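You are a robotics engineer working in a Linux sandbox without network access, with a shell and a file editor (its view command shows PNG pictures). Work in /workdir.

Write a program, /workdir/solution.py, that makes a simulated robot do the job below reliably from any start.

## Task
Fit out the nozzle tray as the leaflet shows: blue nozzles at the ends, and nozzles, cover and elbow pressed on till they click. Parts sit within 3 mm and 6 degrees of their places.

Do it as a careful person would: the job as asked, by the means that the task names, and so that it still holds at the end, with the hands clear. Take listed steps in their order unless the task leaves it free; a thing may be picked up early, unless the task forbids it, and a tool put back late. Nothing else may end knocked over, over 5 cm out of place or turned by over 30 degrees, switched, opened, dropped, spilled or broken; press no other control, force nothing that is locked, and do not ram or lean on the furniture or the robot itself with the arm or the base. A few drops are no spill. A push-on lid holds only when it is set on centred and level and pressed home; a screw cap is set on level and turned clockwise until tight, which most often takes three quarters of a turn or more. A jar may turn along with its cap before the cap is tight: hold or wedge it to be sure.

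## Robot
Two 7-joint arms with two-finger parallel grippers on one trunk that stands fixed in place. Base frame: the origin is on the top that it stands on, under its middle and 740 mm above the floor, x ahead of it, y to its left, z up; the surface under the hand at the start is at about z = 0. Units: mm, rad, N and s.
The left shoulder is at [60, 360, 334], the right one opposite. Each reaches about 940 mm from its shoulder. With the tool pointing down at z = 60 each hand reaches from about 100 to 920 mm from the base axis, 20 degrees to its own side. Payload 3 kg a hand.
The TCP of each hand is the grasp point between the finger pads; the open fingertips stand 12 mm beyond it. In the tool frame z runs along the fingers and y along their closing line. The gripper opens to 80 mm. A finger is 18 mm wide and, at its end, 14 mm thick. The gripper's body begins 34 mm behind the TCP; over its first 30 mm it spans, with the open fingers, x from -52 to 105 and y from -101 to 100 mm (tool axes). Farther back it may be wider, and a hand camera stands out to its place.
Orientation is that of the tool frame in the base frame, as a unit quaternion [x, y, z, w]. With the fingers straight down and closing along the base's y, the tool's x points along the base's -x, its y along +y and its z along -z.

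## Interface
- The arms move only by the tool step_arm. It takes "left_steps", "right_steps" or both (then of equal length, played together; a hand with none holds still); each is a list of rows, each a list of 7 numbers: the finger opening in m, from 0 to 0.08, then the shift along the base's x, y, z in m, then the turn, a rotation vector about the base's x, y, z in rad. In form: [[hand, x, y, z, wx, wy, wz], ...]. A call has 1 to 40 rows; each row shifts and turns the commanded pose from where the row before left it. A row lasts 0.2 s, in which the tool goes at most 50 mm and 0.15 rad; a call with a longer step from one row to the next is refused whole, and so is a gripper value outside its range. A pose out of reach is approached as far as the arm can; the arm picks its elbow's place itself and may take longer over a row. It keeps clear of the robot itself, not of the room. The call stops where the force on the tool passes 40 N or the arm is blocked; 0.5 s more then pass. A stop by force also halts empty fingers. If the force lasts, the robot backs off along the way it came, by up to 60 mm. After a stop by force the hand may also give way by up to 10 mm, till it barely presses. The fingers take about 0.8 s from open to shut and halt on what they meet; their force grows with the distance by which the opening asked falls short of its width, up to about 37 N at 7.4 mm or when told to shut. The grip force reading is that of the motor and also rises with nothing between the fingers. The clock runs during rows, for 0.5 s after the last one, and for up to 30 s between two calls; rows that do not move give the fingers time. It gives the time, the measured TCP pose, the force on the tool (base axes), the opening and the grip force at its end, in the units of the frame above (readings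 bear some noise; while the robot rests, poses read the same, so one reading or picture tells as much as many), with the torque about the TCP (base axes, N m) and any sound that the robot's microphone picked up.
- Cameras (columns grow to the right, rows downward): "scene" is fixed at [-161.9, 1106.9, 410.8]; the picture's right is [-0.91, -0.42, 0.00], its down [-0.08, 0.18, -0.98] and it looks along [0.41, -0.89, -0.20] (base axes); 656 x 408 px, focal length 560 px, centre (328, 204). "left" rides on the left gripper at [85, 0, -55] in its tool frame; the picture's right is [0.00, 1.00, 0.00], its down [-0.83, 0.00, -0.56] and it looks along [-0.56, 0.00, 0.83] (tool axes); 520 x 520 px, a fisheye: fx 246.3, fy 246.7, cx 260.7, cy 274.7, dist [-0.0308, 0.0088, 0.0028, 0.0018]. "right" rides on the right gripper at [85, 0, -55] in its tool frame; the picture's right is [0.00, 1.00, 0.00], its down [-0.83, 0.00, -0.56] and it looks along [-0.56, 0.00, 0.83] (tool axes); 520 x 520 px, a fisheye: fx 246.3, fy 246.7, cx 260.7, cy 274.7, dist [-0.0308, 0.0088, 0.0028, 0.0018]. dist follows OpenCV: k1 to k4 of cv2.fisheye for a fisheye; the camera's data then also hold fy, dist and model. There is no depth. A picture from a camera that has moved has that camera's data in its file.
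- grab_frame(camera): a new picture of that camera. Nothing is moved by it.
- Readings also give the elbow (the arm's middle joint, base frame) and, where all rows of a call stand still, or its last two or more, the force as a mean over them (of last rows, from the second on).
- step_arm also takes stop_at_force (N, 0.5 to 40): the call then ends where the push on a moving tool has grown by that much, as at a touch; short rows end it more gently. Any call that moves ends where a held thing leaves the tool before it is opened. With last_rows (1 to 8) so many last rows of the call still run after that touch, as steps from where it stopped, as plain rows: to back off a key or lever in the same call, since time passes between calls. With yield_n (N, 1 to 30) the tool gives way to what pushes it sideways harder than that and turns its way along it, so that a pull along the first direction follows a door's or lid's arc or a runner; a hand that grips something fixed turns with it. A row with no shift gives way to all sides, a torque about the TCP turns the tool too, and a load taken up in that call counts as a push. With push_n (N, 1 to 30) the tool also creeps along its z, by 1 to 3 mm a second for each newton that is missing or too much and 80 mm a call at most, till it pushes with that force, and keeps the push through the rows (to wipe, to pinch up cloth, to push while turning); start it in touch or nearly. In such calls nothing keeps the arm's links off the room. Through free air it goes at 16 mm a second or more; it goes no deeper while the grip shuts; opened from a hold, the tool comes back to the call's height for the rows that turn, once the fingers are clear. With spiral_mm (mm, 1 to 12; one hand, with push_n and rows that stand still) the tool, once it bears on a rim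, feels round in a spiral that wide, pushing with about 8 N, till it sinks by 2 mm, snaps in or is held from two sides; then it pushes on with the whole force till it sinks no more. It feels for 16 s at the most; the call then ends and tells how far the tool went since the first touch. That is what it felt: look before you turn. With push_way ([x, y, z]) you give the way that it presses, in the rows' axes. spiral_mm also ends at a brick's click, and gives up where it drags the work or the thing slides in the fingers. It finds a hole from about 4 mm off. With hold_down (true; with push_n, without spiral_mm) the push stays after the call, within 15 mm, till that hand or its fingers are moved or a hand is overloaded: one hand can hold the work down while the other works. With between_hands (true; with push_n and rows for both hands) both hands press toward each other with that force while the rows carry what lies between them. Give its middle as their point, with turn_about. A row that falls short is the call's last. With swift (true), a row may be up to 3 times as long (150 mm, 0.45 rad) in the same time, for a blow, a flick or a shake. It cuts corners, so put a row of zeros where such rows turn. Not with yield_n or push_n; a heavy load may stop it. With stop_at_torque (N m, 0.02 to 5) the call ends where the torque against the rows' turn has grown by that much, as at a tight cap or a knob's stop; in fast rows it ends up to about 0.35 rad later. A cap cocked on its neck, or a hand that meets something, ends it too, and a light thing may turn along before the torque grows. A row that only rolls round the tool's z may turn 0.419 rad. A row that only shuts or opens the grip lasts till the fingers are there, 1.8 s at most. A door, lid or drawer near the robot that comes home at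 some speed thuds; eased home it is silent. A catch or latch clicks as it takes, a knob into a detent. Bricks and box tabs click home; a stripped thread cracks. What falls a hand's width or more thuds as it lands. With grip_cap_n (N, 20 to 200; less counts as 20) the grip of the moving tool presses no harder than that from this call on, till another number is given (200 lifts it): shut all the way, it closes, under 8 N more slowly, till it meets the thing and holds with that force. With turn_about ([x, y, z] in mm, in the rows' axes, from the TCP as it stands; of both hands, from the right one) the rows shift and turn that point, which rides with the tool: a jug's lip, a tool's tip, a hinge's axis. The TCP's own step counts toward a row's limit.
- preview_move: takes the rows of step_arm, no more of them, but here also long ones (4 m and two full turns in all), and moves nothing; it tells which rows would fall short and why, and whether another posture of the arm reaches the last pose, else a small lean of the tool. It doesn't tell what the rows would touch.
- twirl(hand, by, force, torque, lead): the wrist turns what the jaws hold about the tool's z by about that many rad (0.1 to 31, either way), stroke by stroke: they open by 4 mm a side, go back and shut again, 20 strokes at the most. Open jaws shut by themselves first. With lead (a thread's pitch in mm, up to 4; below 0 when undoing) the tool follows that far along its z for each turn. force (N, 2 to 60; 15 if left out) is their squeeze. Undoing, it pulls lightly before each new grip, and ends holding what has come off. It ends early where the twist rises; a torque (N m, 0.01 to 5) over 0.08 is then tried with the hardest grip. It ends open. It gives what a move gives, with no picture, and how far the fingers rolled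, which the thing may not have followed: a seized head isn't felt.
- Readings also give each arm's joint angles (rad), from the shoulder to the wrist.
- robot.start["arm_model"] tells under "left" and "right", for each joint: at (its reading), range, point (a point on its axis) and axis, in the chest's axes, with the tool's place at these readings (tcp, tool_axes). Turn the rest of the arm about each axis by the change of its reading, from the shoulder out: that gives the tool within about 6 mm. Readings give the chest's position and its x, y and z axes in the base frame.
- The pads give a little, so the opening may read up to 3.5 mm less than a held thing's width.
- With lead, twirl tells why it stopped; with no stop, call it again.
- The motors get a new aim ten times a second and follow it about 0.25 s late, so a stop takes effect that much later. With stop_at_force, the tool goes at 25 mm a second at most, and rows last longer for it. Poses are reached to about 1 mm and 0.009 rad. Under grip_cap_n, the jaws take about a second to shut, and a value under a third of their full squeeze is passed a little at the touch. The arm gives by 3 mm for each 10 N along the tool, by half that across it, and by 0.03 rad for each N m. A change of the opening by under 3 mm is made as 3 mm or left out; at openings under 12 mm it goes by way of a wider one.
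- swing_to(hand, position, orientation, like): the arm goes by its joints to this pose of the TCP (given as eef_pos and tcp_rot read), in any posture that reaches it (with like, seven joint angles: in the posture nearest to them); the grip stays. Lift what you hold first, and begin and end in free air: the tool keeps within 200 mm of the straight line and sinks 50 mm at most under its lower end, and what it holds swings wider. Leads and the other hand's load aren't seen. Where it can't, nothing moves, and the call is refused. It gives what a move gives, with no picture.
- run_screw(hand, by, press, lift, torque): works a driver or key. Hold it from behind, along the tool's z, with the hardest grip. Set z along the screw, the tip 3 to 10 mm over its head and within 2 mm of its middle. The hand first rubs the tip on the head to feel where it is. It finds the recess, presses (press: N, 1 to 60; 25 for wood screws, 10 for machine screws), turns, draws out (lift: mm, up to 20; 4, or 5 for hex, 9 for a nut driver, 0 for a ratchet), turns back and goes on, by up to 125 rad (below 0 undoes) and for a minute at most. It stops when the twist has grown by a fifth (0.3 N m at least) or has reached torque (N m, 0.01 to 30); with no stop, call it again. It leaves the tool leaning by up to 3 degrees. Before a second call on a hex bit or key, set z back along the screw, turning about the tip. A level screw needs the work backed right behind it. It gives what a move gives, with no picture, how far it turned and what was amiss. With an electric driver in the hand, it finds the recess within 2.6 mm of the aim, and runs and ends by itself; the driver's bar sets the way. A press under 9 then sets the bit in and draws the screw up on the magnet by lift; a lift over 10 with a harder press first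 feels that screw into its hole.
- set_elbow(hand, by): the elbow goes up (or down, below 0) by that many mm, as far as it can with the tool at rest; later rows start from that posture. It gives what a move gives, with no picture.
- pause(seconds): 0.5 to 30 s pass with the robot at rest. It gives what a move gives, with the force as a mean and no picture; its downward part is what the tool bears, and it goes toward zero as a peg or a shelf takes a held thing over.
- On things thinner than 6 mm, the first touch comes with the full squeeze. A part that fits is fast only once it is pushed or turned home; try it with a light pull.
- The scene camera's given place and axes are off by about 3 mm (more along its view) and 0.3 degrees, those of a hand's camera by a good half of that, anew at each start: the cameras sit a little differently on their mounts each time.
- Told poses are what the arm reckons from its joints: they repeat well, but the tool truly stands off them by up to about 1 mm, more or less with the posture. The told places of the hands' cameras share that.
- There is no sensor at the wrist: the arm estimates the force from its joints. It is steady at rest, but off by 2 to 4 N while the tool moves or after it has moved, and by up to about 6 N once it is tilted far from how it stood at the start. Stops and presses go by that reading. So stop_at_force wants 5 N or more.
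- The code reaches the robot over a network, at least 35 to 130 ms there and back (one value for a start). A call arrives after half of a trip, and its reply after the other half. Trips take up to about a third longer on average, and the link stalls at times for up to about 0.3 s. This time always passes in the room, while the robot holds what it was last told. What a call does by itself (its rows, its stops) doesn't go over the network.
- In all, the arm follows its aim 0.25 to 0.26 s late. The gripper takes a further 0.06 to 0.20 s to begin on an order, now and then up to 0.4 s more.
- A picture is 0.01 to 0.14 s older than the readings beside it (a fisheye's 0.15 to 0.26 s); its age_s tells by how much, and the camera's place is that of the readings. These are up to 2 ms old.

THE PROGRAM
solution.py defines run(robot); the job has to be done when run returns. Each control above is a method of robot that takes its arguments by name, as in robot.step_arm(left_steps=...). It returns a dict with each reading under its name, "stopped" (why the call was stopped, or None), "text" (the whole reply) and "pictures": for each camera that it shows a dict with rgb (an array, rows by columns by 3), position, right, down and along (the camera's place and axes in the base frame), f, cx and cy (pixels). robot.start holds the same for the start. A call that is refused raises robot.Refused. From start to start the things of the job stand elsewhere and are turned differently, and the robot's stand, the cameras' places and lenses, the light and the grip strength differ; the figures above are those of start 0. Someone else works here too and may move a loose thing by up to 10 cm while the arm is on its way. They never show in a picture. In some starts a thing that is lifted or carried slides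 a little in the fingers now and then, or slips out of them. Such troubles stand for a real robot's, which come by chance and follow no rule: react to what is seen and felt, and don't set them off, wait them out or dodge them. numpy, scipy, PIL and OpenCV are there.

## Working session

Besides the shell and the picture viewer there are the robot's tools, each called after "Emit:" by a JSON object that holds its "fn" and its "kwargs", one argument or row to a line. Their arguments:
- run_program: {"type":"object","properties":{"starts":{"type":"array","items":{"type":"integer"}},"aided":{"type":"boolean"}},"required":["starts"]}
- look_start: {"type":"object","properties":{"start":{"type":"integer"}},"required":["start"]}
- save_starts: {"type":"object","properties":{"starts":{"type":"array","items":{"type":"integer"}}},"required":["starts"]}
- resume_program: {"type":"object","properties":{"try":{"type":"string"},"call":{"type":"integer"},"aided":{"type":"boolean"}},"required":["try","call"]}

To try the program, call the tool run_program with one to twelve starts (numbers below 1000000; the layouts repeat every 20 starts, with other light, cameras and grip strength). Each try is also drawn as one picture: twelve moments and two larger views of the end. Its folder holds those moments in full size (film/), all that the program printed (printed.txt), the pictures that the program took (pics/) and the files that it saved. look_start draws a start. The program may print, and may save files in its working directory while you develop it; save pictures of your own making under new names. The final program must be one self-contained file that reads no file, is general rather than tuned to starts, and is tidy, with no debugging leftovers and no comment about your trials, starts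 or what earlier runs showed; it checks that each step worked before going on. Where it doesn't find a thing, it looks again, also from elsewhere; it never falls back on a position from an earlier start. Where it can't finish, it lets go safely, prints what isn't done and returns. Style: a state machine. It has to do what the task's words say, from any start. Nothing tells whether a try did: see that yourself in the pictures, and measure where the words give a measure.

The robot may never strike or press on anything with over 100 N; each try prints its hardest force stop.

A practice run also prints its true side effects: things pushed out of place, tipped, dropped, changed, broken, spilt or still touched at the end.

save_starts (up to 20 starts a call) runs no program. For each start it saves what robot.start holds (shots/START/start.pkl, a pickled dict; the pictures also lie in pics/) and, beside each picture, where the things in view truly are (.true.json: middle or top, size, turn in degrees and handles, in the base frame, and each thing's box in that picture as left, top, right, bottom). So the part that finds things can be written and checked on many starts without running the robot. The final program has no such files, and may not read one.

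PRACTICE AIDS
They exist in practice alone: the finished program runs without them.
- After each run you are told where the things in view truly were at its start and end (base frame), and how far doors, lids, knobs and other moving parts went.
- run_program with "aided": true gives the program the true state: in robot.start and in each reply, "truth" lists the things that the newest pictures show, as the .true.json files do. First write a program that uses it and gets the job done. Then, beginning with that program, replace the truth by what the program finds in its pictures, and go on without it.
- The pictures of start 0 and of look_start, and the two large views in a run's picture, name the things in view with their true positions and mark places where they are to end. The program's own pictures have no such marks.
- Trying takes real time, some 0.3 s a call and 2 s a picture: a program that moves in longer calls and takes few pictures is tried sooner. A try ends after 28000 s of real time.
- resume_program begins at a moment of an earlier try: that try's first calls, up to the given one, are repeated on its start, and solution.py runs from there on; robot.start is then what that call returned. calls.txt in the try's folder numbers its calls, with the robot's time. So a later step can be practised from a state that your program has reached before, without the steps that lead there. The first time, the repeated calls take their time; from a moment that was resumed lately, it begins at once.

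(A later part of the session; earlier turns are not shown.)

```bash
cd /workdir; cat src/55_plan.py src/50_arm.py
```

```text
# ---------------------------------------------------------------- choosing grips and poses by their cost

RELEASE = 4.5
HAND_OVER_COST, LAY_DOWN_COST = 1.0, 7.0
MIDDLE = np.array([410.0, 0.0, 135.0])

Choice = namedtuple("Choice", "cost pose")
Way = namedtuple("Way", "cost tool width makeshift")
Grip = namedtuple("Grip", "cost arm tool opening width makeshift room")
NO_CHOICE, NO_GRIP = Choice(np.inf, None), Grip(np.inf, None, None, 0, 0, False, -np.inf)


def cheapest(choices):
    return min(choices, key=lambda choice: choice.cost, default=NO_CHOICE)


def tightness(room):
    return 3 * max(0.0, 3.5 - room)


def tipped(hold):
    """The attitude nearest to lying in which a lean of the tool can bring a held part."""
    leant = (pointing_down((0, 0, 0), 0) @ turn(EY, lean) @ hold for lean in range(-48, 21, 4))
    return min(leant, key=lambda T: abs(T[2, 2]))


def ways_to_take(thing):
    """The ways to take a thing from above by its top or square to its axis."""
    kind, T = thing.kind, thing.T
    if thing.upright:
        if angle(T[:3, 2], EZ) < 6:
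            T = level(T)
        for yaw, lean in product([t for t in kind.turns if t < 180], (0, 15, -15)):
            for grip in kind.top_grips(lean):
                yield Way(abs(lean) / 3, T @ turn(EZ, yaw) @ grip, kind.top[1], False)
        return
    yaw, deep = heading(T[:3, 2]), kind.width / 2 - 2
    for (along, width), flip, lean, bite in product(kind.sides, (0, 180), (0, 15, -15, -30), (deep, 0.6 * deep)):
        tool = pointing_down(apply(T, (0, 0, along)), yaw + flip) @ turn(EY, lean) @ shift(z=bite - TIP)
        yield Way(abs(lean) / 15 + (bite < deep) + (width == kind.width), tool, width, False)


def ways_to_pinch(thing):
    """Makeshift ways to shift a lying thing: the pads meet two of its outermost points that face each other."""
    P = apply(thing.T, thing.kind.shape.surface(1.2))
    for yaw, lean, clearance, x in product(range(0, 180, 10), (0, 15, -15, 30, -30), (2, 5), np.arange(-20, 20.1, 2.5)):
        spot = (*thing.middle[:2], P[:, 2].min() + clearance + abs(lean) / 6)
        tips = pointing_down(spot, yaw) @ shift(x) @ turn(EY, lean)
        Q = apply(inverse(tips), P)
        between = Q[(np.abs(Q[:, 0]) < 10.5) & (Q[:, 2] < 0.5)]
        well_in = between[(np.abs(between[:, 0]) < 6.5) & (between[:, 2] < -2)]
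        if len(well_in):
            low, high = between[:, 1].min(), between[:, 1].max()
            one, other = well_in[well_in[:, 1] < low + 0.25], well_in[well_in[:, 1] > high - 0.25]
            slant = np.linalg.norm((one[:, None] - other)[..., ::2], axis=-1).min(initial=np.inf) / (high - low + 0.1)
            if slant < 0.4:
                cost = LAY_DOWN_COST + 6 * slant + abs(x) / 6 + clearance / 5 + abs(lean) / 8
                for flip in (0, 180):
                    yield Way(cost, tips @ shift(0, (low + high) / 2, -TIP) @ turn(EZ, flip), high - low, True)


class Planner:
    """Chooses how to take, pass on, lay down and fit a part. A hold is a part's pose in its holder's tool frame."""

    def __init__(self, scene, arms):
        self.scene, self.arms = scene, arms
        self.chance = np.random.default_rng(0)

    def other(self, arm):
        return self.arms[self.arms[0] is arm]

    def picking(self, step, thing, variety=0.0):
        """The best grip on a thing, counting what has to follow from it; variety brings other grips into play."""
        ways = [*ways_to_take(thing), *([] if thing.upright or thing.kind.plate else ways_to_pinch(thing))]
        ways = [way._replace(cost=way.cost + variety * self.chance.random()) for way in ways]
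        best = NO_GRIP
        for way, (margin, extra) in product(sorted(ways, key=lambda way: way.cost), ((12, 0), (7, 1))):
            costs = [(way.cost + extra + arm.crossing(way.tool), arm) for arm in self.arms]
            if min(cost for cost, _ in costs) < best.cost:
                room = self.scene.room(way.tool, way.width + margin)
                for cost, arm in costs:
                    cost += tightness(room)
                    if cost < best.cost:
                        cost += self.sequel(step, thing, arm, way)
                    grip = Grip(cost, arm, way.tool, way.width + margin, way.width, way.makeshift, room)
                    best = cheapest([best, grip])
        return best

    def sequel(self, step, thing, arm, way):
        """What it costs to go on from a grip: by fitting, by a hand-over or by laying the thing down."""
        hold = inverse(way.tool) @ thing.T
        if thing.upside_down:
            return LAY_DOWN_COST * (not way.makeshift) + 10 * abs(tipped(hold)[2, 2])
        if way.makeshift or thing.kind is not step.kind:
            return LAY_DOWN_COST * (not way.makeshift)
        return min(cheapest(self.seatings(step, arm, hold)).cost, self.taking(step, arm, hold, way.width).cost,
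                   LAY_DOWN_COST)

    def seatings(self, step, arm, hold):
        """The turns about the seat's axis in which this arm can reach to fit the part."""
        if angle(hold[:3, 2], -EZ) < 28:
            for turned in (turn(EZ, yaw) for yaw in step.kind.turns):
                strain = arm.strain(self.scene.seat(step) @ turned @ inverse(hold))
                if strain < np.inf:
                    yield Choice(strain, turned)

    def fitting(self, step, arm, hold):
        """Of those turns, the one that leaves the fingers most room to open and the camera a sight of the seat."""
        seat, choices = self.scene.seat(step), []
        for cost, turned in self.seatings(step, arm, hold):
            tool = seat @ turned @ inverse(hold)
            spot, eye = apply(inverse(self.scene.kit), [seat[:3, 3], raised(tool @ MOUNT, 12)[:3, 3]])
            cost += tightness(self.scene.room(tool, step.kind.top[1] + RELEASE)) / 3
            choices.append(Choice(cost + 0.4 * TRAY.hides(spot[None] + EZ, eye, 0)[0], turned))
        return cheapest(choices)

    @staticmethod
    def meeting(giver, hold):
        """Where the giver holds a part out, with its top toward the other arm and half upright."""
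        lean = angle(hold[:3, 2], -EZ) - 45
        return pointing_down(MIDDLE + 60 * giver.sign * EY, -90 * giver.sign) @ turn(EY, -lean)

    def taking(self, step, giver, hold, width):
        """The top grip in which the other hand best takes the part over."""
        choices, taker = [], self.other(giver)
        if hold[0, 2] < -0.7 and angle(hold[:3, 2], -EZ) < 112:
            for grip in step.kind.top_grips():
                room = hand_shape(width).distance(apply(hold @ grip, hand_points(step.kind.top[1] + 12))).min()
                if room > 1.5:
                    cost = HAND_OVER_COST + abs(yaw_of(self.meeting(giver, hold) @ hold @ grip)) / 600
                    cost += tightness(room) + cheapest(self.seatings(step, taker, inverse(grip))).cost
                    choices.append(Choice(cost, grip))
        return cheapest(choices)

    def laying(self, thing, arm, hold):
        """A free place on the board, handy for both arms, for a part: as it rested, but not upside down."""
        kit, kind, choices = self.scene.kit, thing.kind, []
        rest = tipped(hold) if thing.upside_down else level(thing.T) if kind.plate else thing.T
        rest = kind.grounded(rest, BOARD_TOP)
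        outline = apply(rest, kind.points[::3])
        wanted = 12 if kind.plate else 32
        spots = apply(kit, [(x, y, 0) for x in range(-320, 321, 20) for y in range(70, 211, 20)])
        for spot, yaw in product(spots[self.scene.spacing(spots + 20 * EZ) > wanted / 2 + 8], ROUND):
            T = pose(spot) @ turn(EZ, yaw) @ rest
            cost = np.linalg.norm((spot - MIDDLE)[:2]) / 100 + min(30, sum(a.stretch(spot) for a in self.arms))
            if angle(T[:3, 2], EZ) > 45:
                cost += max(0, abs(heading(T[:3, 2])) - 30) / 10
            choices.append(Choice(cost, T))
        best = NO_CHOICE
        for cost, T in sorted(choices, key=lambda choice: choice.cost):
            if cost >= best.cost:
                break
            P = apply(T @ inverse(rest), outline)
            inner = apply(inverse(kit), P)
            if np.all((BOARD.lo + 12 < inner)[:, :2] & (inner < BOARD.hi - 12)[:, :2]):
                cost += arm.crossing(T @ inverse(hold))
                if cost < best.cost:
                    cost += max(0, wanted - self.scene.spacing(P).min()) * 8 / wanted
                    best = cheapest([best, Choice(cost + tightness(self.scene.room(T @ inverse(hold), 45)), T)])
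        return best

    def tray_grip(self, arm):
        """A grip across the whole tray, above its clamps."""
        tools = [self.scene.kit @ pointing_down((x, 0, RIM), yaw) for x in range(-120, 121, 40) for yaw in (0, 180)]
        return min(tools, key=lambda tool: arm.strain(tool) + tightness(self.scene.room(tool, 80)))

    def viewing(self, arm, p, yaw, heights, thing=None):
        """A pose of the tool from which its camera looks down on point p and, if one is given, on all of a thing."""
        choices = []
        for z, turned, back in product(heights, range(-180, 180, 30), (60, 30, 0, 100)):
            T = pointing_down((p[0], p[1], z), yaw + turned) @ shift(-back)
            choices.append(Choice(abs(z - heights[0]) / 20 + abs(turned) / 45 + abs(60 - back) / 30 + arm.crossing(T), T))
        for choice in sorted(choices, key=lambda choice: choice.cost):
            if choice.cost < np.inf and (thing is None or thing.shows_from(choice.pose)):
                if self.scene.kit is None or self.scene.room(choice.pose, 80) > 12:
                    return choice
        return NO_CHOICE

# ---------------------------------------------------------------- the arms

ROW_SHIFT, ROW_TURN = 45.0, 0.14
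REACH = (296, 778)
ROLL_SPAN = 156
TRAVEL_HEIGHT = 122.0
GIVE = 0.3
SCATTER = np.r_[0.8, 0.8, 0.8, 0.006, 0.006, 0.006]


class Trouble(Exception):
    """A step did not go as planned."""


def rows_between(A, B, step=ROW_SHIFT):
    return max(np.linalg.norm((B - A)[:3, 3]) / step, np.linalg.norm(rotation_between(A, B)) / ROW_TURN)


def lean_of(T):
    """The rotation vector by which the tool leans out of the upright."""
    return unit(np.cross(-EZ, T[:3, 2])) * np.radians(angle(-EZ, T[:3, 2]))


def yaw_of(T):
    return heading(-Rotation.from_rotvec(-lean_of(T)).apply(T[:3, 0]))


def upright(T):
    return pointing_down(T[:3, 3], yaw_of(T))


class Arm:
    """One arm with its gripper and camera. Poses are kept in the frame in which its camera's place is told."""

    def __init__(self, robot, side, readings):
        self.robot, self.side, self.readings = robot, side, readings
        self.sign = 1 if side == "left" else -1
        self.shoulder = np.array([60.0, self.sign * 360.0, 334.0])
        self.home = pointing_down((330, self.sign * 600, 300), 0)
        self.opening, self.mount, self.biases, self.unreached = 80.0, None, [], []
        self.clicks = 0
        self.aim = self.take(robot.start).tool

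    @property
    def gap(self):
        return self.readings[self.side + "_finger_gap"]

    @property
    def bias(self):
        return np.median(self.biases[-5:], axis=0)

    @property
    def measured(self):
        return pose(self.readings[self.side + "_eef_pos"] + self.bias,
                    Rotation.from_quat(self.readings[self.side + "_tcp_rot"]).as_matrix())

    def take(self, reply):
        view = View(reply["pictures"][self.side], self.gap)
        if self.mount is None and self.gap > 70:
            self.mount = calibrate_mount(view)
        if self.mount is not None:
            view.set_mount(self.mount)
        self.biases.append(view.tool[:3, 3] - self.readings[self.side + "_eef_pos"])
        return view

    def look(self):
        return self.take(self.robot.grab_frame(camera=self.side))

    def polar(self, T):
        """A pose as azimuth, radius, height, roll and lean about the shoulder, where the roll has no jump."""
        d = T[:3, 3] - self.shoulder
        roll = wrap(yaw_of(T) - heading(d) + 45 * self.sign)
        return np.r_[heading(d), np.hypot(*d[:2]), T[2, 3], roll, lean_of(T)[:2]]

    def from_polar(self, q):
        azimuth, radius, z, roll = q[:4]
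        p = self.shoulder + radius * turn(EZ, azimuth)[:3, 0]
        return twist([p[0], p[1], z, q[4], q[5], 0]) @ pointing_down((0, 0, 0), roll + azimuth - 45 * self.sign)

    def stretch(self, p):
        """0 where the wrist stands easily over p, growing toward the arm's limits, and infinite beyond them."""
        radius = np.hypot(*(p - self.shoulder)[:2])
        return max(0, REACH[0] + 45 - radius, radius - REACH[1] + 25) / 15 if REACH[0] <= radius <= REACH[1] else np.inf

    def strain(self, T):
        """The same for a pose, with the wrist's roll and the nearness of the other arm's foot."""
        roll = abs(self.polar(T)[3])
        off_other_arm = np.hypot(*(apply(T, HAND_ENDS) - self.shoulder * (1, -1, 1)).T[:2]).min()
        unreached = any(rows_between(T, at_height(U, T[2, 3]), 15) < 2 for U in self.unreached)
        if roll > ROLL_SPAN or off_other_arm < 118 or unreached:
            return np.inf
        wrist = self.stretch(apply(T, (0, 0, -200))) + roll / 400 + max(0, roll - 125) / 15
        return wrist + max(0, 145 - off_other_arm) / 20

    def crossing(self, T):
        """The strain of a pose, and more where the wrist comes so near the other arm's shoulder that it may be halted."""
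        apart = np.hypot(*(apply(T, (0, 0, -200)) - self.shoulder * (1, -1, 1))[:2])
        return self.strain(T) + max(0, 270 - apart) / 4

    def reaches(self, T):
        return self.strain(T) < np.inf

    def follow(self, path, opening=None, **options):
        """Run through the poses, one a row. A stop or a row that falls short ends it and is told in the reply."""
        self.opening = self.opening if opening is None else opening
        for first in range(0, len(path), 40):
            poses = [self.aim] + path[first:first + 40]
            rows = [[self.opening / 1000, *(B[:3, 3] - A[:3, 3]) / 1000, *rotation_between(A, B)]
                    for A, B in zip(poses, poses[1:])]
            reply = self.robot.step_arm(**{self.side + "_steps": np.array(rows).tolist()}, **options)
            self.readings.update(reply)
            self.aim = poses[-1]
            self.clicks += any(sound in str(reply.get("heard")) for sound in ("snap", "click"))
            reply["halted"] = reply["stopped"] or ("out of reach" if "out of reach" in reply["text"] else None)
            if reply["halted"] == "out of reach":
                self.unreached.append(path[-1])
            if reply["halted"] and "row's line" in reply["halted"]:
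                way = unit(poses[-1][:3, 3] - poses[0][:3, 3])
                self.aim = pose(way * (way @ (self.measured - poses[-1])[:3, 3])) @ poses[-1]
            elif reply["halted"]:
                self.aim = self.measured
            if reply["halted"]:
                break
        return reply

    def line(self, goal, step=ROW_SHIFT, start=None):
        start = self.aim if start is None else start
        n = int(np.ceil(rows_between(start, goal, step) - 1e-6))
        return [blend(start, goal, (i + 1) / n) for i in range(n)]

    def sweep(self, start, goal):
        """A straight way that keeps off the shoulder, with the wrist rolling the way its joint allows."""
        a, b = self.polar(start), self.polar(goal)

        def at(s):
            q, d = a + s * (b - a), blend(start, goal, s)[:3, 3] - self.shoulder
            return self.from_polar([heading(d), max(np.hypot(*d[:2]), min(q[1], REACH[0] + 15)), *q[2:]])

        n = 1
        while True:
            path = [at(s) for s in np.linspace(0, 1, n + 1)]
            longest = max(rows_between(A, B) for A, B in zip(path, path[1:]))
            if longest <= 1:
                return path[1:]
            n = int(n * longest) + 1

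    def settle(self):
        """Bring the aim in line with the resting tool, but for the arm's scatter; tells how far apart they were."""
        miss = np.r_[(self.measured - self.aim)[:3, 3], rotation_between(self.aim, self.measured)]
        drift = twist(miss - 0.7 * np.clip(miss, -SCATTER, SCATTER))
        self.aim = pose(self.aim[:3, 3] + drift[:3, 3], drift[:3, :3] @ self.aim[:3, :3])
        return np.linalg.norm(miss[:3])

    def slide(self, path, opening=None, **options):
        """Follow a path, maybe in light touch with something, and rest at its end; if out of reach, go back along it."""
        way = [self.aim] + path
        halted = self.follow(path + way[-1:], opening, **options)["halted"]
        if halted == "out of reach":
            back = way[:max(1, np.argmin([rows_between(self.aim, T) for T in way]))][::-1]
            self.follow(self.line(back[0]) + back[1:] + back[-1:])
        if halted:
            raise Trouble(f"the {self.side} arm was halted: {halted}")

    def go(self, path, opening=None):
        """Follow a path through free air and make sure that its end is reached."""
        goal = path[-1] if path else self.aim
        for _ in range(2):
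            self.slide(path, opening)
            if self.settle() < 2.5:
                return
            path = self.line(goal)
        self.unreached.append(goal)
        raise Trouble(f"the {self.side} arm falls short")

    def move(self, goal, opening=None, step=ROW_SHIFT):
        self.go(self.line(goal, step), opening)

    def travel(self, goal, opening=None, limit=np.inf):
        """Rise, draw back behind the limit in x, swing round the shoulder, and come forward and down on the goal."""
        high = [at_height(T, max(T[2, 3], TRAVEL_HEIGHT)) for T in (self.aim, goal)]
        back = [shift(min(0, limit + 0.5 * (T[2, 3] - TRAVEL_HEIGHT) - T[0, 3])) @ T for T in high]
        self.go(self.line(high[0]) + self.line(back[0], start=high[0]) + self.sweep(*back)
                + self.line(high[1], start=back[1]) + self.line(goal, start=high[1]), opening)

    @property
    def at_home(self):
        return rows_between(self.aim, self.home) < 0.2

    @property
    def askew(self):
        """Whether the upper arm or the forearm has rolled far out of the plain posture."""
        return np.abs(self.readings[self.side + "_joint angles"])[[2, 4]].max() > 1.15

    def swing(self, goal, like=None):
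        """Go by the joints, through free air, into a posture like the given one; by default the plain one."""
        azimuth, _, _, roll = self.polar(goal)[:4]
        plain = [np.radians(-self.sign * azimuth), 0, 0, 2.4, 0, 0.9, np.radians(self.sign * roll - 45)]
        reply = self.robot.swing_to(hand=self.side, position=(goal[:3, 3] - self.bias).tolist(), like=like or plain,
                                    orientation=Rotation.from_matrix(goal[:3, :3]).as_quat().tolist())
        self.readings.update(reply)
        self.aim = self.measured if reply["stopped"] else goal
        if reply["stopped"]:
            raise Trouble(f"the {self.side} arm was halted: {reply['stopped']}")

    def raise_elbow(self):
        self.readings.update(self.robot.set_elbow(hand=self.side, by=200))

    def wringing(self, rise, degrees):
        """Four poses that rise by that much while the tool turns to and fro."""
        return [raised(self.aim, rise * i / 4) @ turn(EZ, degrees * way) for i, way in enumerate((1, 0, -1, 0), 1)]

    def feel(self, goal, force=8, step=2):
        """Go slowly toward the goal and stop at a touch; tells how far short of it the tool is."""
        reply = self.follow(self.line(goal, step) + [goal], stop_at_force=force)
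        miss = (self.measured - goal)[:3, 3]
        touched = reply["halted"] or unit(miss) @ reply[self.side + "_ft_force"] > 5
        if reply["halted"] == "out of reach" or not touched and np.linalg.norm(miss) > 5:
            self.unreached.append(goal)
            raise Trouble(f"the {self.side} arm falls short")
        return np.linalg.norm(miss) if touched else 0.0

    def push(self, force, lowest, wring=0.0, skid=np.inf):
        """Press down by steps, wringing to and fro by some degrees, then ease off.

        It ends at a click, at that force, at that lowest height, or where the tool skids so far without sinking.
        """
        pressing, clicks, start = 0.0, self.clicks, self.measured
        for _ in range(16):
            moved = (self.measured - start)[:3, 3]
            skidded = np.hypot(*moved[:2]) + moved[2] > skid
            if self.clicks > clicks or pressing > force or self.measured[2, 3] < lowest or skidded:
                break
            reply = self.follow(self.wringing(-2, wring))
            pressing = reply[self.side + "_ft_force"][2]
            if reply["halted"]:
                break
        self.follow([raised(self.aim, GIVE * max(0, pressing - 4))])

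    def grip(self, opening):
        self.follow([self.aim], opening)
        return self.gap
```

```bash
cd /workdir; cat src/10_geometry.py src/20_models.py src/25_kit.py src/30_camera.py
```

```text
from collections import namedtuple
from contextlib import suppress
from functools import lru_cache, partial
from itertools import product

import cv2
import numpy as np
from scipy.spatial.transform import Rotation

# ---------------------------------------------------------------- frames (mm, rad; poses are 4 x 4 matrices)

EX, EY, EZ = np.eye(3)


def unit(v):
    v = np.asarray(v, float)
    return v / (np.linalg.norm(v, axis=-1, keepdims=True) + 1e-12)


def pose(p=(0, 0, 0), R=None):
    T = np.eye(4)
    T[:3, 3] = p
    if R is not None:
        T[:3, :3] = R
    return T


def shift(x=0.0, y=0.0, z=0.0):
    return pose((x, y, z))


def turn(axis, degrees):
    return pose(R=Rotation.from_rotvec(np.radians(degrees) * unit(axis)).as_matrix())


def twist(x):
    """The pose for a shift x[:3] and a rotation vector x[3:]."""
    return pose(x[:3], cv2.Rodrigues(np.array(x[3:], float))[0])


def inverse(T):
    return pose(-T[:3, :3].T @ T[:3, 3], T[:3, :3].T)


def apply(T, P):
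    return np.asarray(P, float) @ T[:3, :3].T + T[:3, 3]


def rotation_between(A, B):
    """The rotation vector, in the outer axes, that takes pose A to pose B."""
    return Rotation.from_matrix(B[:3, :3] @ A[:3, :3].T).as_rotvec()


def angle(a, b):
    return np.degrees(np.arccos(np.clip(unit(a) @ unit(b), -1, 1)))


def heading(v):
    return np.degrees(np.arctan2(v[1], v[0]))


def blend(A, B, s):
    R = Rotation.from_rotvec(s * rotation_between(A, B)).as_matrix() @ A[:3, :3]
    return pose(A[:3, 3] + s * (B[:3, 3] - A[:3, 3]), R)


def raised(T, by):
    return shift(z=by) @ T


def at_height(T, z):
    return raised(T, z - T[2, 3])


def level(T):
    return pose(T[:3, 3]) @ turn(EZ, heading(T[:3, 0]))


def wrap(degrees):
    return (degrees + 180) % 360 - 180


def across(axis):
    """Two unit vectors square to the axis and to each other."""
    u = unit(np.cross(axis, EX if abs(axis[0]) < 0.8 else EY))
    return u, np.cross(axis, u)


# ---------------------------------------------------------------- solids

class Line:
    """A straight edge."""

    def __init__(self, a, b):
        self.a, self.b = np.array(a, float), np.array(b, float)

    def edges(self, eye, step):
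        n = max(2, int(np.linalg.norm(self.b - self.a) / step))
        s = (np.arange(n)[:, None] + 0.5) / n
        return self.a + s * (self.b - self.a), np.tile(unit(self.b - self.a), (n, 1))


class Ring:
    """A round edge, such as the rim of a hole."""

    def __init__(self, centre, radius, axis=EZ):
        self.centre, self.radius, self.axis = np.array(centre, float), radius, unit(axis)

    def edges(self, eye, step):
        n = max(16, int(2 * np.pi * self.radius / step))
        a = np.arange(n)[:, None] * 2 * np.pi / n
        u, v = across(self.axis)
        return self.centre + self.radius * (np.cos(a) * u + np.sin(a) * v), np.cos(a) * v - np.sin(a) * u


class Rod:
    """A cylinder, or a cone's frustum, between two points; its rims may be rounded."""

    def __init__(self, a, b, ra, rb=None, fillet=0.0):
        self.a, self.b, self.fillet = np.array(a, float), np.array(b, float), fillet
        self.ra, self.rb = ra, ra if rb is None else rb
        self.length, self.axis = np.linalg.norm(self.b - self.a), unit(self.b - self.a)

    def distance(self, P):
        d = P - self.a
        h = d @ self.axis
        r = np.sqrt(np.maximum((d * d).sum(-1) - h * h, 0))
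        dr = r - (self.ra + (self.rb - self.ra) * np.clip(h / self.length, 0, 1)) + self.fillet
        dh = np.maximum(-h, h - self.length) + self.fillet
        return np.hypot(np.maximum(dr, 0), np.maximum(dh, 0)) + np.minimum(np.maximum(dr, dh), 0) - self.fillet

    def rim(self, centre, radius, outward, eye, step):
        """A rounded rim shows as its contour where it turns away from the eye, and by its shading elsewhere."""
        P, tangent = Ring(centre, radius, self.axis).edges(eye, step)
        radial = unit(P - centre)
        side, end = (radial * (eye - P)).sum(1, keepdims=True), (eye - P) @ outward[:, None]
        normal = unit(np.where(side * end < 0, abs(end) * radial + abs(side) * outward, radial + outward))
        return P + self.fillet * (normal - radial - outward), tangent

    def edges(self, eye, step):
        found = [self.rim(self.a, self.ra, -self.axis, eye, step), self.rim(self.b, self.rb, self.axis, eye, step)]
        d = eye - self.a
        h = d @ self.axis
        out = d - h * self.axis
        c = (self.ra + (self.rb - self.ra) * h / self.length) / (np.linalg.norm(out) + 1e-9)
        if abs(c) < 0.95:
            for side in (1, -1):
                n = c * unit(out) + side * np.sqrt(1 - c * c) * np.cross(self.axis, unit(out))
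                inset = self.fillet * self.axis
                found.append(Line(self.a + self.ra * n + inset, self.b + self.rb * n - inset).edges(eye, step))
        return np.vstack([p for p, _ in found]), np.vstack([t for _, t in found])

    def corners(self):
        return gather_edges([Ring(self.a, self.ra, self.axis), Ring(self.b, self.rb, self.axis)], None, 100)[0]

    def surface(self, step):
        levels = np.linspace(0, 1, int(np.ceil(self.length / step)) + 1)
        rings = [Ring(self.a + s * (self.b - self.a), self.ra + s * (self.rb - self.ra), self.axis) for s in levels]
        return np.vstack([gather_edges(rings, None, step)[0], self.a, self.b])


class Nut(Rod):
    """A level six-sided prism with a flat on top; its radius is that of the flats."""

    def spokes(self, first):
        return np.array([turn(self.axis, first + 60 * i)[:3, 2] for i in range(6)])

    def distance(self, P):
        h = (P - self.a) @ self.axis
        return np.maximum(((P - self.a) @ self.spokes(0).T).max(-1) - self.ra, np.maximum(-h, h - self.length))

    def edges(self, eye, step):
        rim = self.spokes(30) * self.ra / np.cos(np.pi / 6)
        lines = [Line(end + rim[i - 1], end + rim[i]) for end in (self.a, self.b) for i in range(6)]
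        return gather_edges(lines + [Line(self.a + r, self.b + r) for r in rim], eye, step)


class Box:
    """A block, square to the axes, between two corners."""

    def __init__(self, a, b):
        self.lo, self.hi = np.minimum(a, b).astype(float), np.maximum(a, b).astype(float)

    def distance(self, P):
        q = np.maximum(self.lo - P, P - self.hi)
        return np.linalg.norm(np.maximum(q, 0), axis=-1) + np.minimum(q.max(-1), 0)

    def edges(self, eye, step):
        """The contour of a flat block: on each side its lower edge if that side faces the eye, else its upper one."""
        lines = rectangle(*(self.hi - self.lo)[:2], self.hi[2], (self.lo + self.hi)[:2] / 2)
        for line in lines:
            if np.cross(line.b - line.a, EZ) @ (eye - line.a) > 0:
                line.a[2] = line.b[2] = self.lo[2]
        return gather_edges(lines, eye, step)

    def corners(self):
        return self.surface(1e6)

    def surface(self, step):
        ticks = [np.linspace(lo, hi, int(np.ceil((hi - lo) / step)) + 1) for lo, hi in zip(self.lo, self.hi)]
        P = np.stack(np.meshgrid(*ticks), -1).reshape(-1, 3)
        return P[self.distance(P) > -1e-6]


def gather_edges(items, eye, step):
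    parts = [item.edges(eye, step) for item in items]
    return np.vstack([p for p, _ in parts]), np.vstack([t for _, t in parts])


def rectangle(length, width, z, middle=(0, 0)):
    corners = [(middle[0] + sx * length / 2, middle[1] + sy * width / 2, z)
               for sx, sy in ((1, 1), (-1, 1), (-1, -1), (1, -1))]
    return [Line(corners[i - 1], corners[i]) for i in range(4)]


class Shape:
    """A thing's solids and the further edges (marks) by which it is seen, in its own frame."""

    def __init__(self, solids, marks=(), step=1.5):
        self.solids, self.step = solids, step
        self.drawn = [s for s in solids if isinstance(s, Rod)] + list(marks)
        self.corners = [s.corners() for s in solids]

    def distance(self, P):
        return np.min([s.distance(P) for s in self.solids], axis=0)

    def surface(self, step):
        return np.vstack([s.surface(step) for s in self.solids])

    def hides(self, P, eye, margin):
        """Which points cannot be seen from the eye because of this shape."""
        if not self.solids:
            return np.zeros(len(P), bool)
        way = np.r_[0.6, 1.2, np.arange(2.0, 20), np.arange(20.0, 90, 2)]
        rays = P[:, None] + way[:, None] * unit(eye - P)[:, None]
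        return self.distance(rays).min(1) < margin

    def outline(self, eye):
        """Points and tangents of the edges that show from the eye."""
        P, tangent = gather_edges(self.drawn, eye, self.step)
        seen = ~self.hides(P, eye, -0.12)
        return P[seen], tangent[seen]

# ---------------------------------------------------------------- the gripper, in its tool frame

TIP = 12.0


def fingers(gap):
    solids = []
    for side in (1, -1):
        for half_width, inner, outer, z0, z1 in ((9, 0, 14.5, -5.5, TIP), (9.5, 8, 18, -10, -5.5),
                                                 (10, 11, 21.5, -15, -10), (10.5, 13, 26.5, -34, -15)):
            solids.append(Box((-half_width, side * (gap / 2 + inner), z0), (half_width, side * (gap / 2 + outer), z1)))
    return solids


HAND_BODY = [Box((-21, -101, -50), (21, 101, -34)), Box((-27, -102, -65), (27, 102, -50)),
             Box((-32, -102, -102), (32, 102, -65)), Box((-52, -23, -82), (-20, 23, -39)),
             Rod((0, 0, -100), (0, 0, -215), 47), Box((-36, 0, -150), (36, 90, -108))]
HAND_ENDS = [(0, 102, -65), (0, -102, -65), (107, 0, -60)]
HAND_CAMERA = [Box((70, -18, -82), (107, 18, -42)), Box((30, -8, -95), (80, 8, -60))]


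def hand_shape(gap):
    return Shape(fingers(gap) + HAND_BODY + HAND_CAMERA)


@lru_cache(None)
def hand_points(gap):
    return np.vstack([Shape(fingers(gap)).surface(3.5), Shape(HAND_BODY + HAND_CAMERA).surface(14)])


def pointing_down(p, yaw):
    """The tool upright at p; at yaw 0 its camera is on the robot's side."""
    return pose(p) @ turn(EZ, yaw) @ turn(EY, 180)


def pad_marks(gap):
    """The edges of the two black finger pads, as the hand's own camera sees them."""
    marks = []
    for side in (1, -1):
        for a, b in (((8.75, 9.35, -2.5), (8.75, 9.16, 9)), ((5, 8.3, -5.5), (-6, 8.3, -5.5)),
                     ((8.75, 3.5, 12.44), (8.75, 7.5, 12.44)), ((-8.75, 3, -5.5), (-8.75, 7, -5.5))):
            marks.append(Line(*[(x, side * (gap / 2 + y), z) for x, y, z in (a, b)]))
    return Shape([], marks, step=0.7)

# ---------------------------------------------------------------- the kit
# The kit's frame lies on the table under the tray's middle; x runs along the tray to the robot's right.

HOLES = (-124, -80, -36, 36, 80, 124)
BOARD_TOP, TRAY_FLOOR, LINER_TOP, RIM, COVER_TOP, BOSS_TOP = 12, 30, 34, 58, 62, 77

TRAY = Shape([Box((-150, -31, BOARD_TOP), (150, 31, TRAY_FLOOR))]
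             + [Box((-150, s * 28, TRAY_FLOOR), (150, s * 31, RIM)) for s in (1, -1)]
             + [Box((s * 147, -31, TRAY_FLOOR), (s * 150, 31, RIM)) for s in (1, -1)],
             rectangle(300, 62, RIM) + rectangle(294, 56, RIM), step=4)
TRAY_HOLES = [Ring((x, 0, TRAY_FLOOR), 4.1) for x in HOLES]
BOARD = Box((-380, -75, -5), (380, 245, BOARD_TOP))
LABEL = Box((-61, -71, BOARD_TOP - 1), (61, -57, BOARD_TOP))
RACK, STAND = Box((-335, 77, 0), (-65, 103, 25)), Box((215, 70, 0), (245, 100, 25))
RAILS = [Box((x - 4, 155, 0), (x + 4, 225, 20)) for x in (-290, -90)]
CLAMPS = ([Box((x - 15, s * 31, 0), (x + 15, s * 44, 32)) for x in (-125, 0, 125) for s in (1, -1)]
          + [Box((s * 150, -20, 0), (s * 163, 20, 32)) for s in (1, -1)])
SOCKETS = [(-310 + 44 * i, 90) for i in range(6)] + [(230, 85)] + [(x, 0) for x in HOLES]
FIXTURES = Shape(TRAY.solids + [RACK, STAND] + RAILS + CLAMPS)
KIT = Shape(FIXTURES.solids + [BOARD],
            rectangle(300, 62, RIM) + [Ring((x, y, 25), 4.5) for x, y in SOCKETS[:6]]
            + rectangle(760, 320, BOARD_TOP, (0, 85)), step=6)

LEAFLET_WIDTH, LEAFLET_HEIGHT, LEAFLET_LEAN = 420, 297, 27
LEAFLET = Shape([Box((-LEAFLET_WIDTH / 2, 0, 0), (LEAFLET_WIDTH / 2, 120, LEAFLET_HEIGHT))])

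# Each part has its origin on its axis, in the face by which it bears on its seat or, for the plates, in the top face.
NOZZLE = Shape([Rod((0, 0, 0), (0, 0, 18), 8, fillet=0.6), Rod((0, 0, -12), (0, 0, 4), 4, fillet=1.7)],
               [Ring((0, 0, 18), 2.75)], step=1)
CONE = Shape([Rod((0, 0, 0), (0, 0, 16), 14), Rod((0, 0, 16), (0, 0, 22), 14, 0.5)], [Ring((0, 0, 0), 7.3)])
ELBOW = Shape([Rod((0, 0, 0), (0, 0, 21.8), 8.9), Rod((0, 0, 21.8), (0, 0, 24), 8.9, 7.2),
               Rod((0, 0, -12), (0, 0, 4), 5.85, fillet=1.8), Rod((0, 0, 15.5), (21, 0, 15.5), 5.5),
               Nut((20.2, 0, 15.5), (28.8, 0, 15.5), 6.4)], step=1)
LINER_PLATE, COVER_PLATE = Box((-146, -27, -4), (146, 27, 0)), Box((-150, -31, -4), (150, 31, 0))
LINER = Shape([LINER_PLATE, Rod((0, 0, 0), (0, 0, 16), 6.8)], [LINER_PLATE] + [Ring((x, 0, 0), 5) for x in HOLES], 3)
COVER = Shape([COVER_PLATE, Box((-146, -27.5, -10), (146, 27.5, -4)), Rod((0, 0, 0), (0, 0, 15), 12)],
              [COVER_PLATE, Ring((0, 0, 15), 6.3)], 3)


class Kind:
    """A sort of thing.

    paint: the materials it looks like.
    width: how wide it is across its axis or, for a plate, across its length.
    rests: the ways it can rest on level ground, each a pose with the turns about the vertical worth trying.
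    turns: the turns about its own axis that leave it the same.
    top, sides: where on its axis it is gripped from its top and from its side, each with its width there.
    """

    def __init__(self, name, shape, paint, width, rests, turns, top=None, sides=()):
        self.name, self.shape, self.paint, self.width, self.rests = name, shape, paint, width, rests
        self.turns, self.top, self.sides = turns, top, sides
        self.plate = width > 50
        self.least_area = 5000 if self.plate else 0.3 * width ** 2
        self.points = shape.surface(5 if self.plate else 2.5)

    def grounded(self, T, z=0.0):
        """Pose T with its middle over the origin and its lowest point at height z."""
        P = apply(T, self.points)
        return shift(*-P.mean(0)[:2], z - P[:, 2].min()) @ T

    def misfit(self, T, seat):
        """How far the thing at pose T stands out of the space that it takes up in its seat."""
        return self.shape.distance(apply(inverse(seat) @ T, self.points)).max()

    def leanings(self, near):
        """Like rests, the ways it may lean or stand on its head after a fall; a plate lies much like pose near."""
        if self.plate:
            yaws = heading(near[:3, 0]) + np.array([-3, 0, 3])
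            slopes = product(range(-20, 21, 5), range(-36, 37, 18), (-10, 0, 12, 26, 44))
            return [(self.grounded(turn(EY, pitch) @ turn(EX, roll), z), yaws) for pitch, roll, z in slopes]
        rolls = range(0, 360, 45) if len(self.turns) == 1 else [0]
        return [(self.grounded(turn(EY, tilt) @ turn(EZ, roll)), ROUND)
                for tilt, roll in product((0, 30, 50, 70, 90, 110, 133, 156, 180), rolls)]

    def top_grips(self, lean=0):
        """The tool's poses, in the thing's frame, in which it is held for fitting."""
        return [pointing_down((0, 0, self.top[0]), yaw + 90 * self.plate) @ turn(EY, lean) for yaw in (0, 180)]


def lying(height, middle, roll=0):
    return shift(z=height) @ turn(EY, 90) @ turn(EZ, 90 + roll) @ shift(*np.negative(middle))


ROUND, HALF_ROUND = range(0, 360, 15), range(0, 180, 3)
WHITE_NOZZLE, BLUE_NOZZLE = (
    Kind(name, NOZZLE, paint, 16, [(lying(8, (0, 0, 6)), ROUND), (shift(), [0])], ROUND, (20, 16), [(-12, 8), (-3, 16)])
    for name, paint in (("white nozzle", {"white": 1, "cover": 0.7}), ("blue nozzle", {"blue": 1})))
SPLASH_CONE = Kind("cone", CONE, {"red": 1}, 28, [(shift(), [0]), (lying(14, (0, 0, 9)), ROUND)], ROUND,
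                   (20.5, 28), [(0, 28), (4, 28), (8, 28), (12, 28)])
FEED_ELBOW = Kind("elbow", ELBOW, {"brass": 1}, 18,
                  [(lying(9, (5, 0, 11), 5), ROUND), (lying(9, (5, 0, 11), 175), ROUND), (shift(), ROUND)], [0],
                  (22, 18), [(-11.5, 12), (-2, 18)])
TRAY_LINER = Kind("liner", LINER, {"liner": 1}, 54, [(shift(z=z), HALF_ROUND) for z in (4, 12, 22, 50)], [0, 180],
                  (16, 13.6))
TRAY_COVER = Kind("cover", COVER, {"cover": 1, "white": 0.5}, 62, [(shift(z=z), HALF_ROUND) for z in (10, 52)],
                  [0, 180], (16, 24))
EMPTY_TRAY = Kind("tray", Shape(TRAY.solids, TRAY.drawn + TRAY_HOLES, 4), {}, 62, [], [0, 180])
PARTS = (TRAY_LINER, TRAY_COVER, SPLASH_CONE, FEED_ELBOW, BLUE_NOZZLE, WHITE_NOZZLE)
LEVELS = {EMPTY_TRAY: 0, TRAY_LINER: LINER_TOP, TRAY_COVER: COVER_TOP}

# The leaflet's steps: the part, what it goes on, its seat there, how deep it goes in, how near its seat it has
# surely passed the last rim, and whether it clicks.
Step = namedtuple("Step", "kind base seat depth caught clicks")
STEPS = ([Step(TRAY_LINER, EMPTY_TRAY, shift(z=LINER_TOP), RIM - TRAY_FLOOR, 4, False)]
         + [Step(WHITE_NOZZLE, TRAY_LINER, shift(x), 12, 6.3, True) for x in HOLES[1:-1]]
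         + [Step(BLUE_NOZZLE, TRAY_LINER, shift(x), 12, 6.3, True) for x in (HOLES[0], HOLES[-1])]
         + [Step(SPLASH_CONE, TRAY_LINER, shift(), 16, 2.5, False),
            Step(TRAY_COVER, EMPTY_TRAY, shift(z=COVER_TOP), 6, 3.5, True),
            Step(FEED_ELBOW, TRAY_COVER, shift(z=BOSS_TOP - COVER_TOP), 12, 5, True)])

# ---------------------------------------------------------------- pictures

MOUNT = pose((85, 0, -55), np.array([(0, 1, 0), (-0.82625, 0, -0.5633), (-0.5633, 0, 0.82625)]).T)
LENS_FIELD = 1.04


def in_sight(tool, P):
    """Which points lie within the field of the tool's camera and well in front of its own fingers."""
    eye = MOUNT[:3, 3]
    ray = unit(apply(inverse(tool), P) - eye)
    return (ray @ MOUNT[:3, 2] > np.cos(LENS_FIELD - 0.04)) & (ray[..., 0] * (TIP - eye[2]) > ray[..., 2] * (12 - eye[0]))


class View:
    """One picture of a hand's camera, with the camera's pose corrected by its calibrated mount."""

    def __init__(self, picture, gap):
        axes = np.array([picture[k] for k in ("right", "down", "along")], float).T
        u, _, vt = np.linalg.svd(axes)
        self.tool = pose(picture["position"], u @ vt) @ inverse(MOUNT)
        self.gap = gap
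        self.set_mount(MOUNT)
        self.centre = np.array([picture["cx"], picture["cy"]]) - 0.5
        self.focal = np.array([picture["f"], picture["fy"]])
        self.dist = np.array(picture["dist"], float)
        self.rgb = cv2.GaussianBlur(np.asarray(picture["rgb"], np.float32), (0, 0), 0.6)
        h, w = self.rgb.shape[:2]
        own_body = self.rgb[int(0.89 * h):int(0.95 * h), int(0.35 * w):int(0.65 * w)]
        white = np.median(own_body.reshape(-1, 3), axis=0)
        self.rgb *= white.mean() / white
        self.rgb /= np.percentile(self.rgb[int(0.1 * h):int(0.8 * h), int(0.2 * w):int(0.8 * w)].mean(-1), 90)

    def set_mount(self, mount):
        self.T = self.tool @ mount
        self.eye = self.T[:3, 3]

    def off_axis(self, P):
        return np.arccos(np.clip(unit(P - self.eye) @ self.T[:3, 2], -1, 1))

    def project(self, P):
        c = (P - self.eye) @ self.T[:3, :3]
        r = np.hypot(c[..., 0], c[..., 1]) + 1e-9
        a = np.arctan2(r, c[..., 2])
        k, a2 = self.dist, a * a
        bent = a * (1 + a2 * (k[0] + a2 * (k[1] + a2 * (k[2] + a2 * k[3]))))
        return self.centre + self.focal * c[..., :2] * (bent / r)[..., None]

    def sample(self, uv):
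        uv = uv.astype(np.float32)
        return cv2.remap(self.rgb, uv[..., 0], uv[..., 1], cv2.INTER_CUBIC, borderMode=cv2.BORDER_REPLICATE)
```

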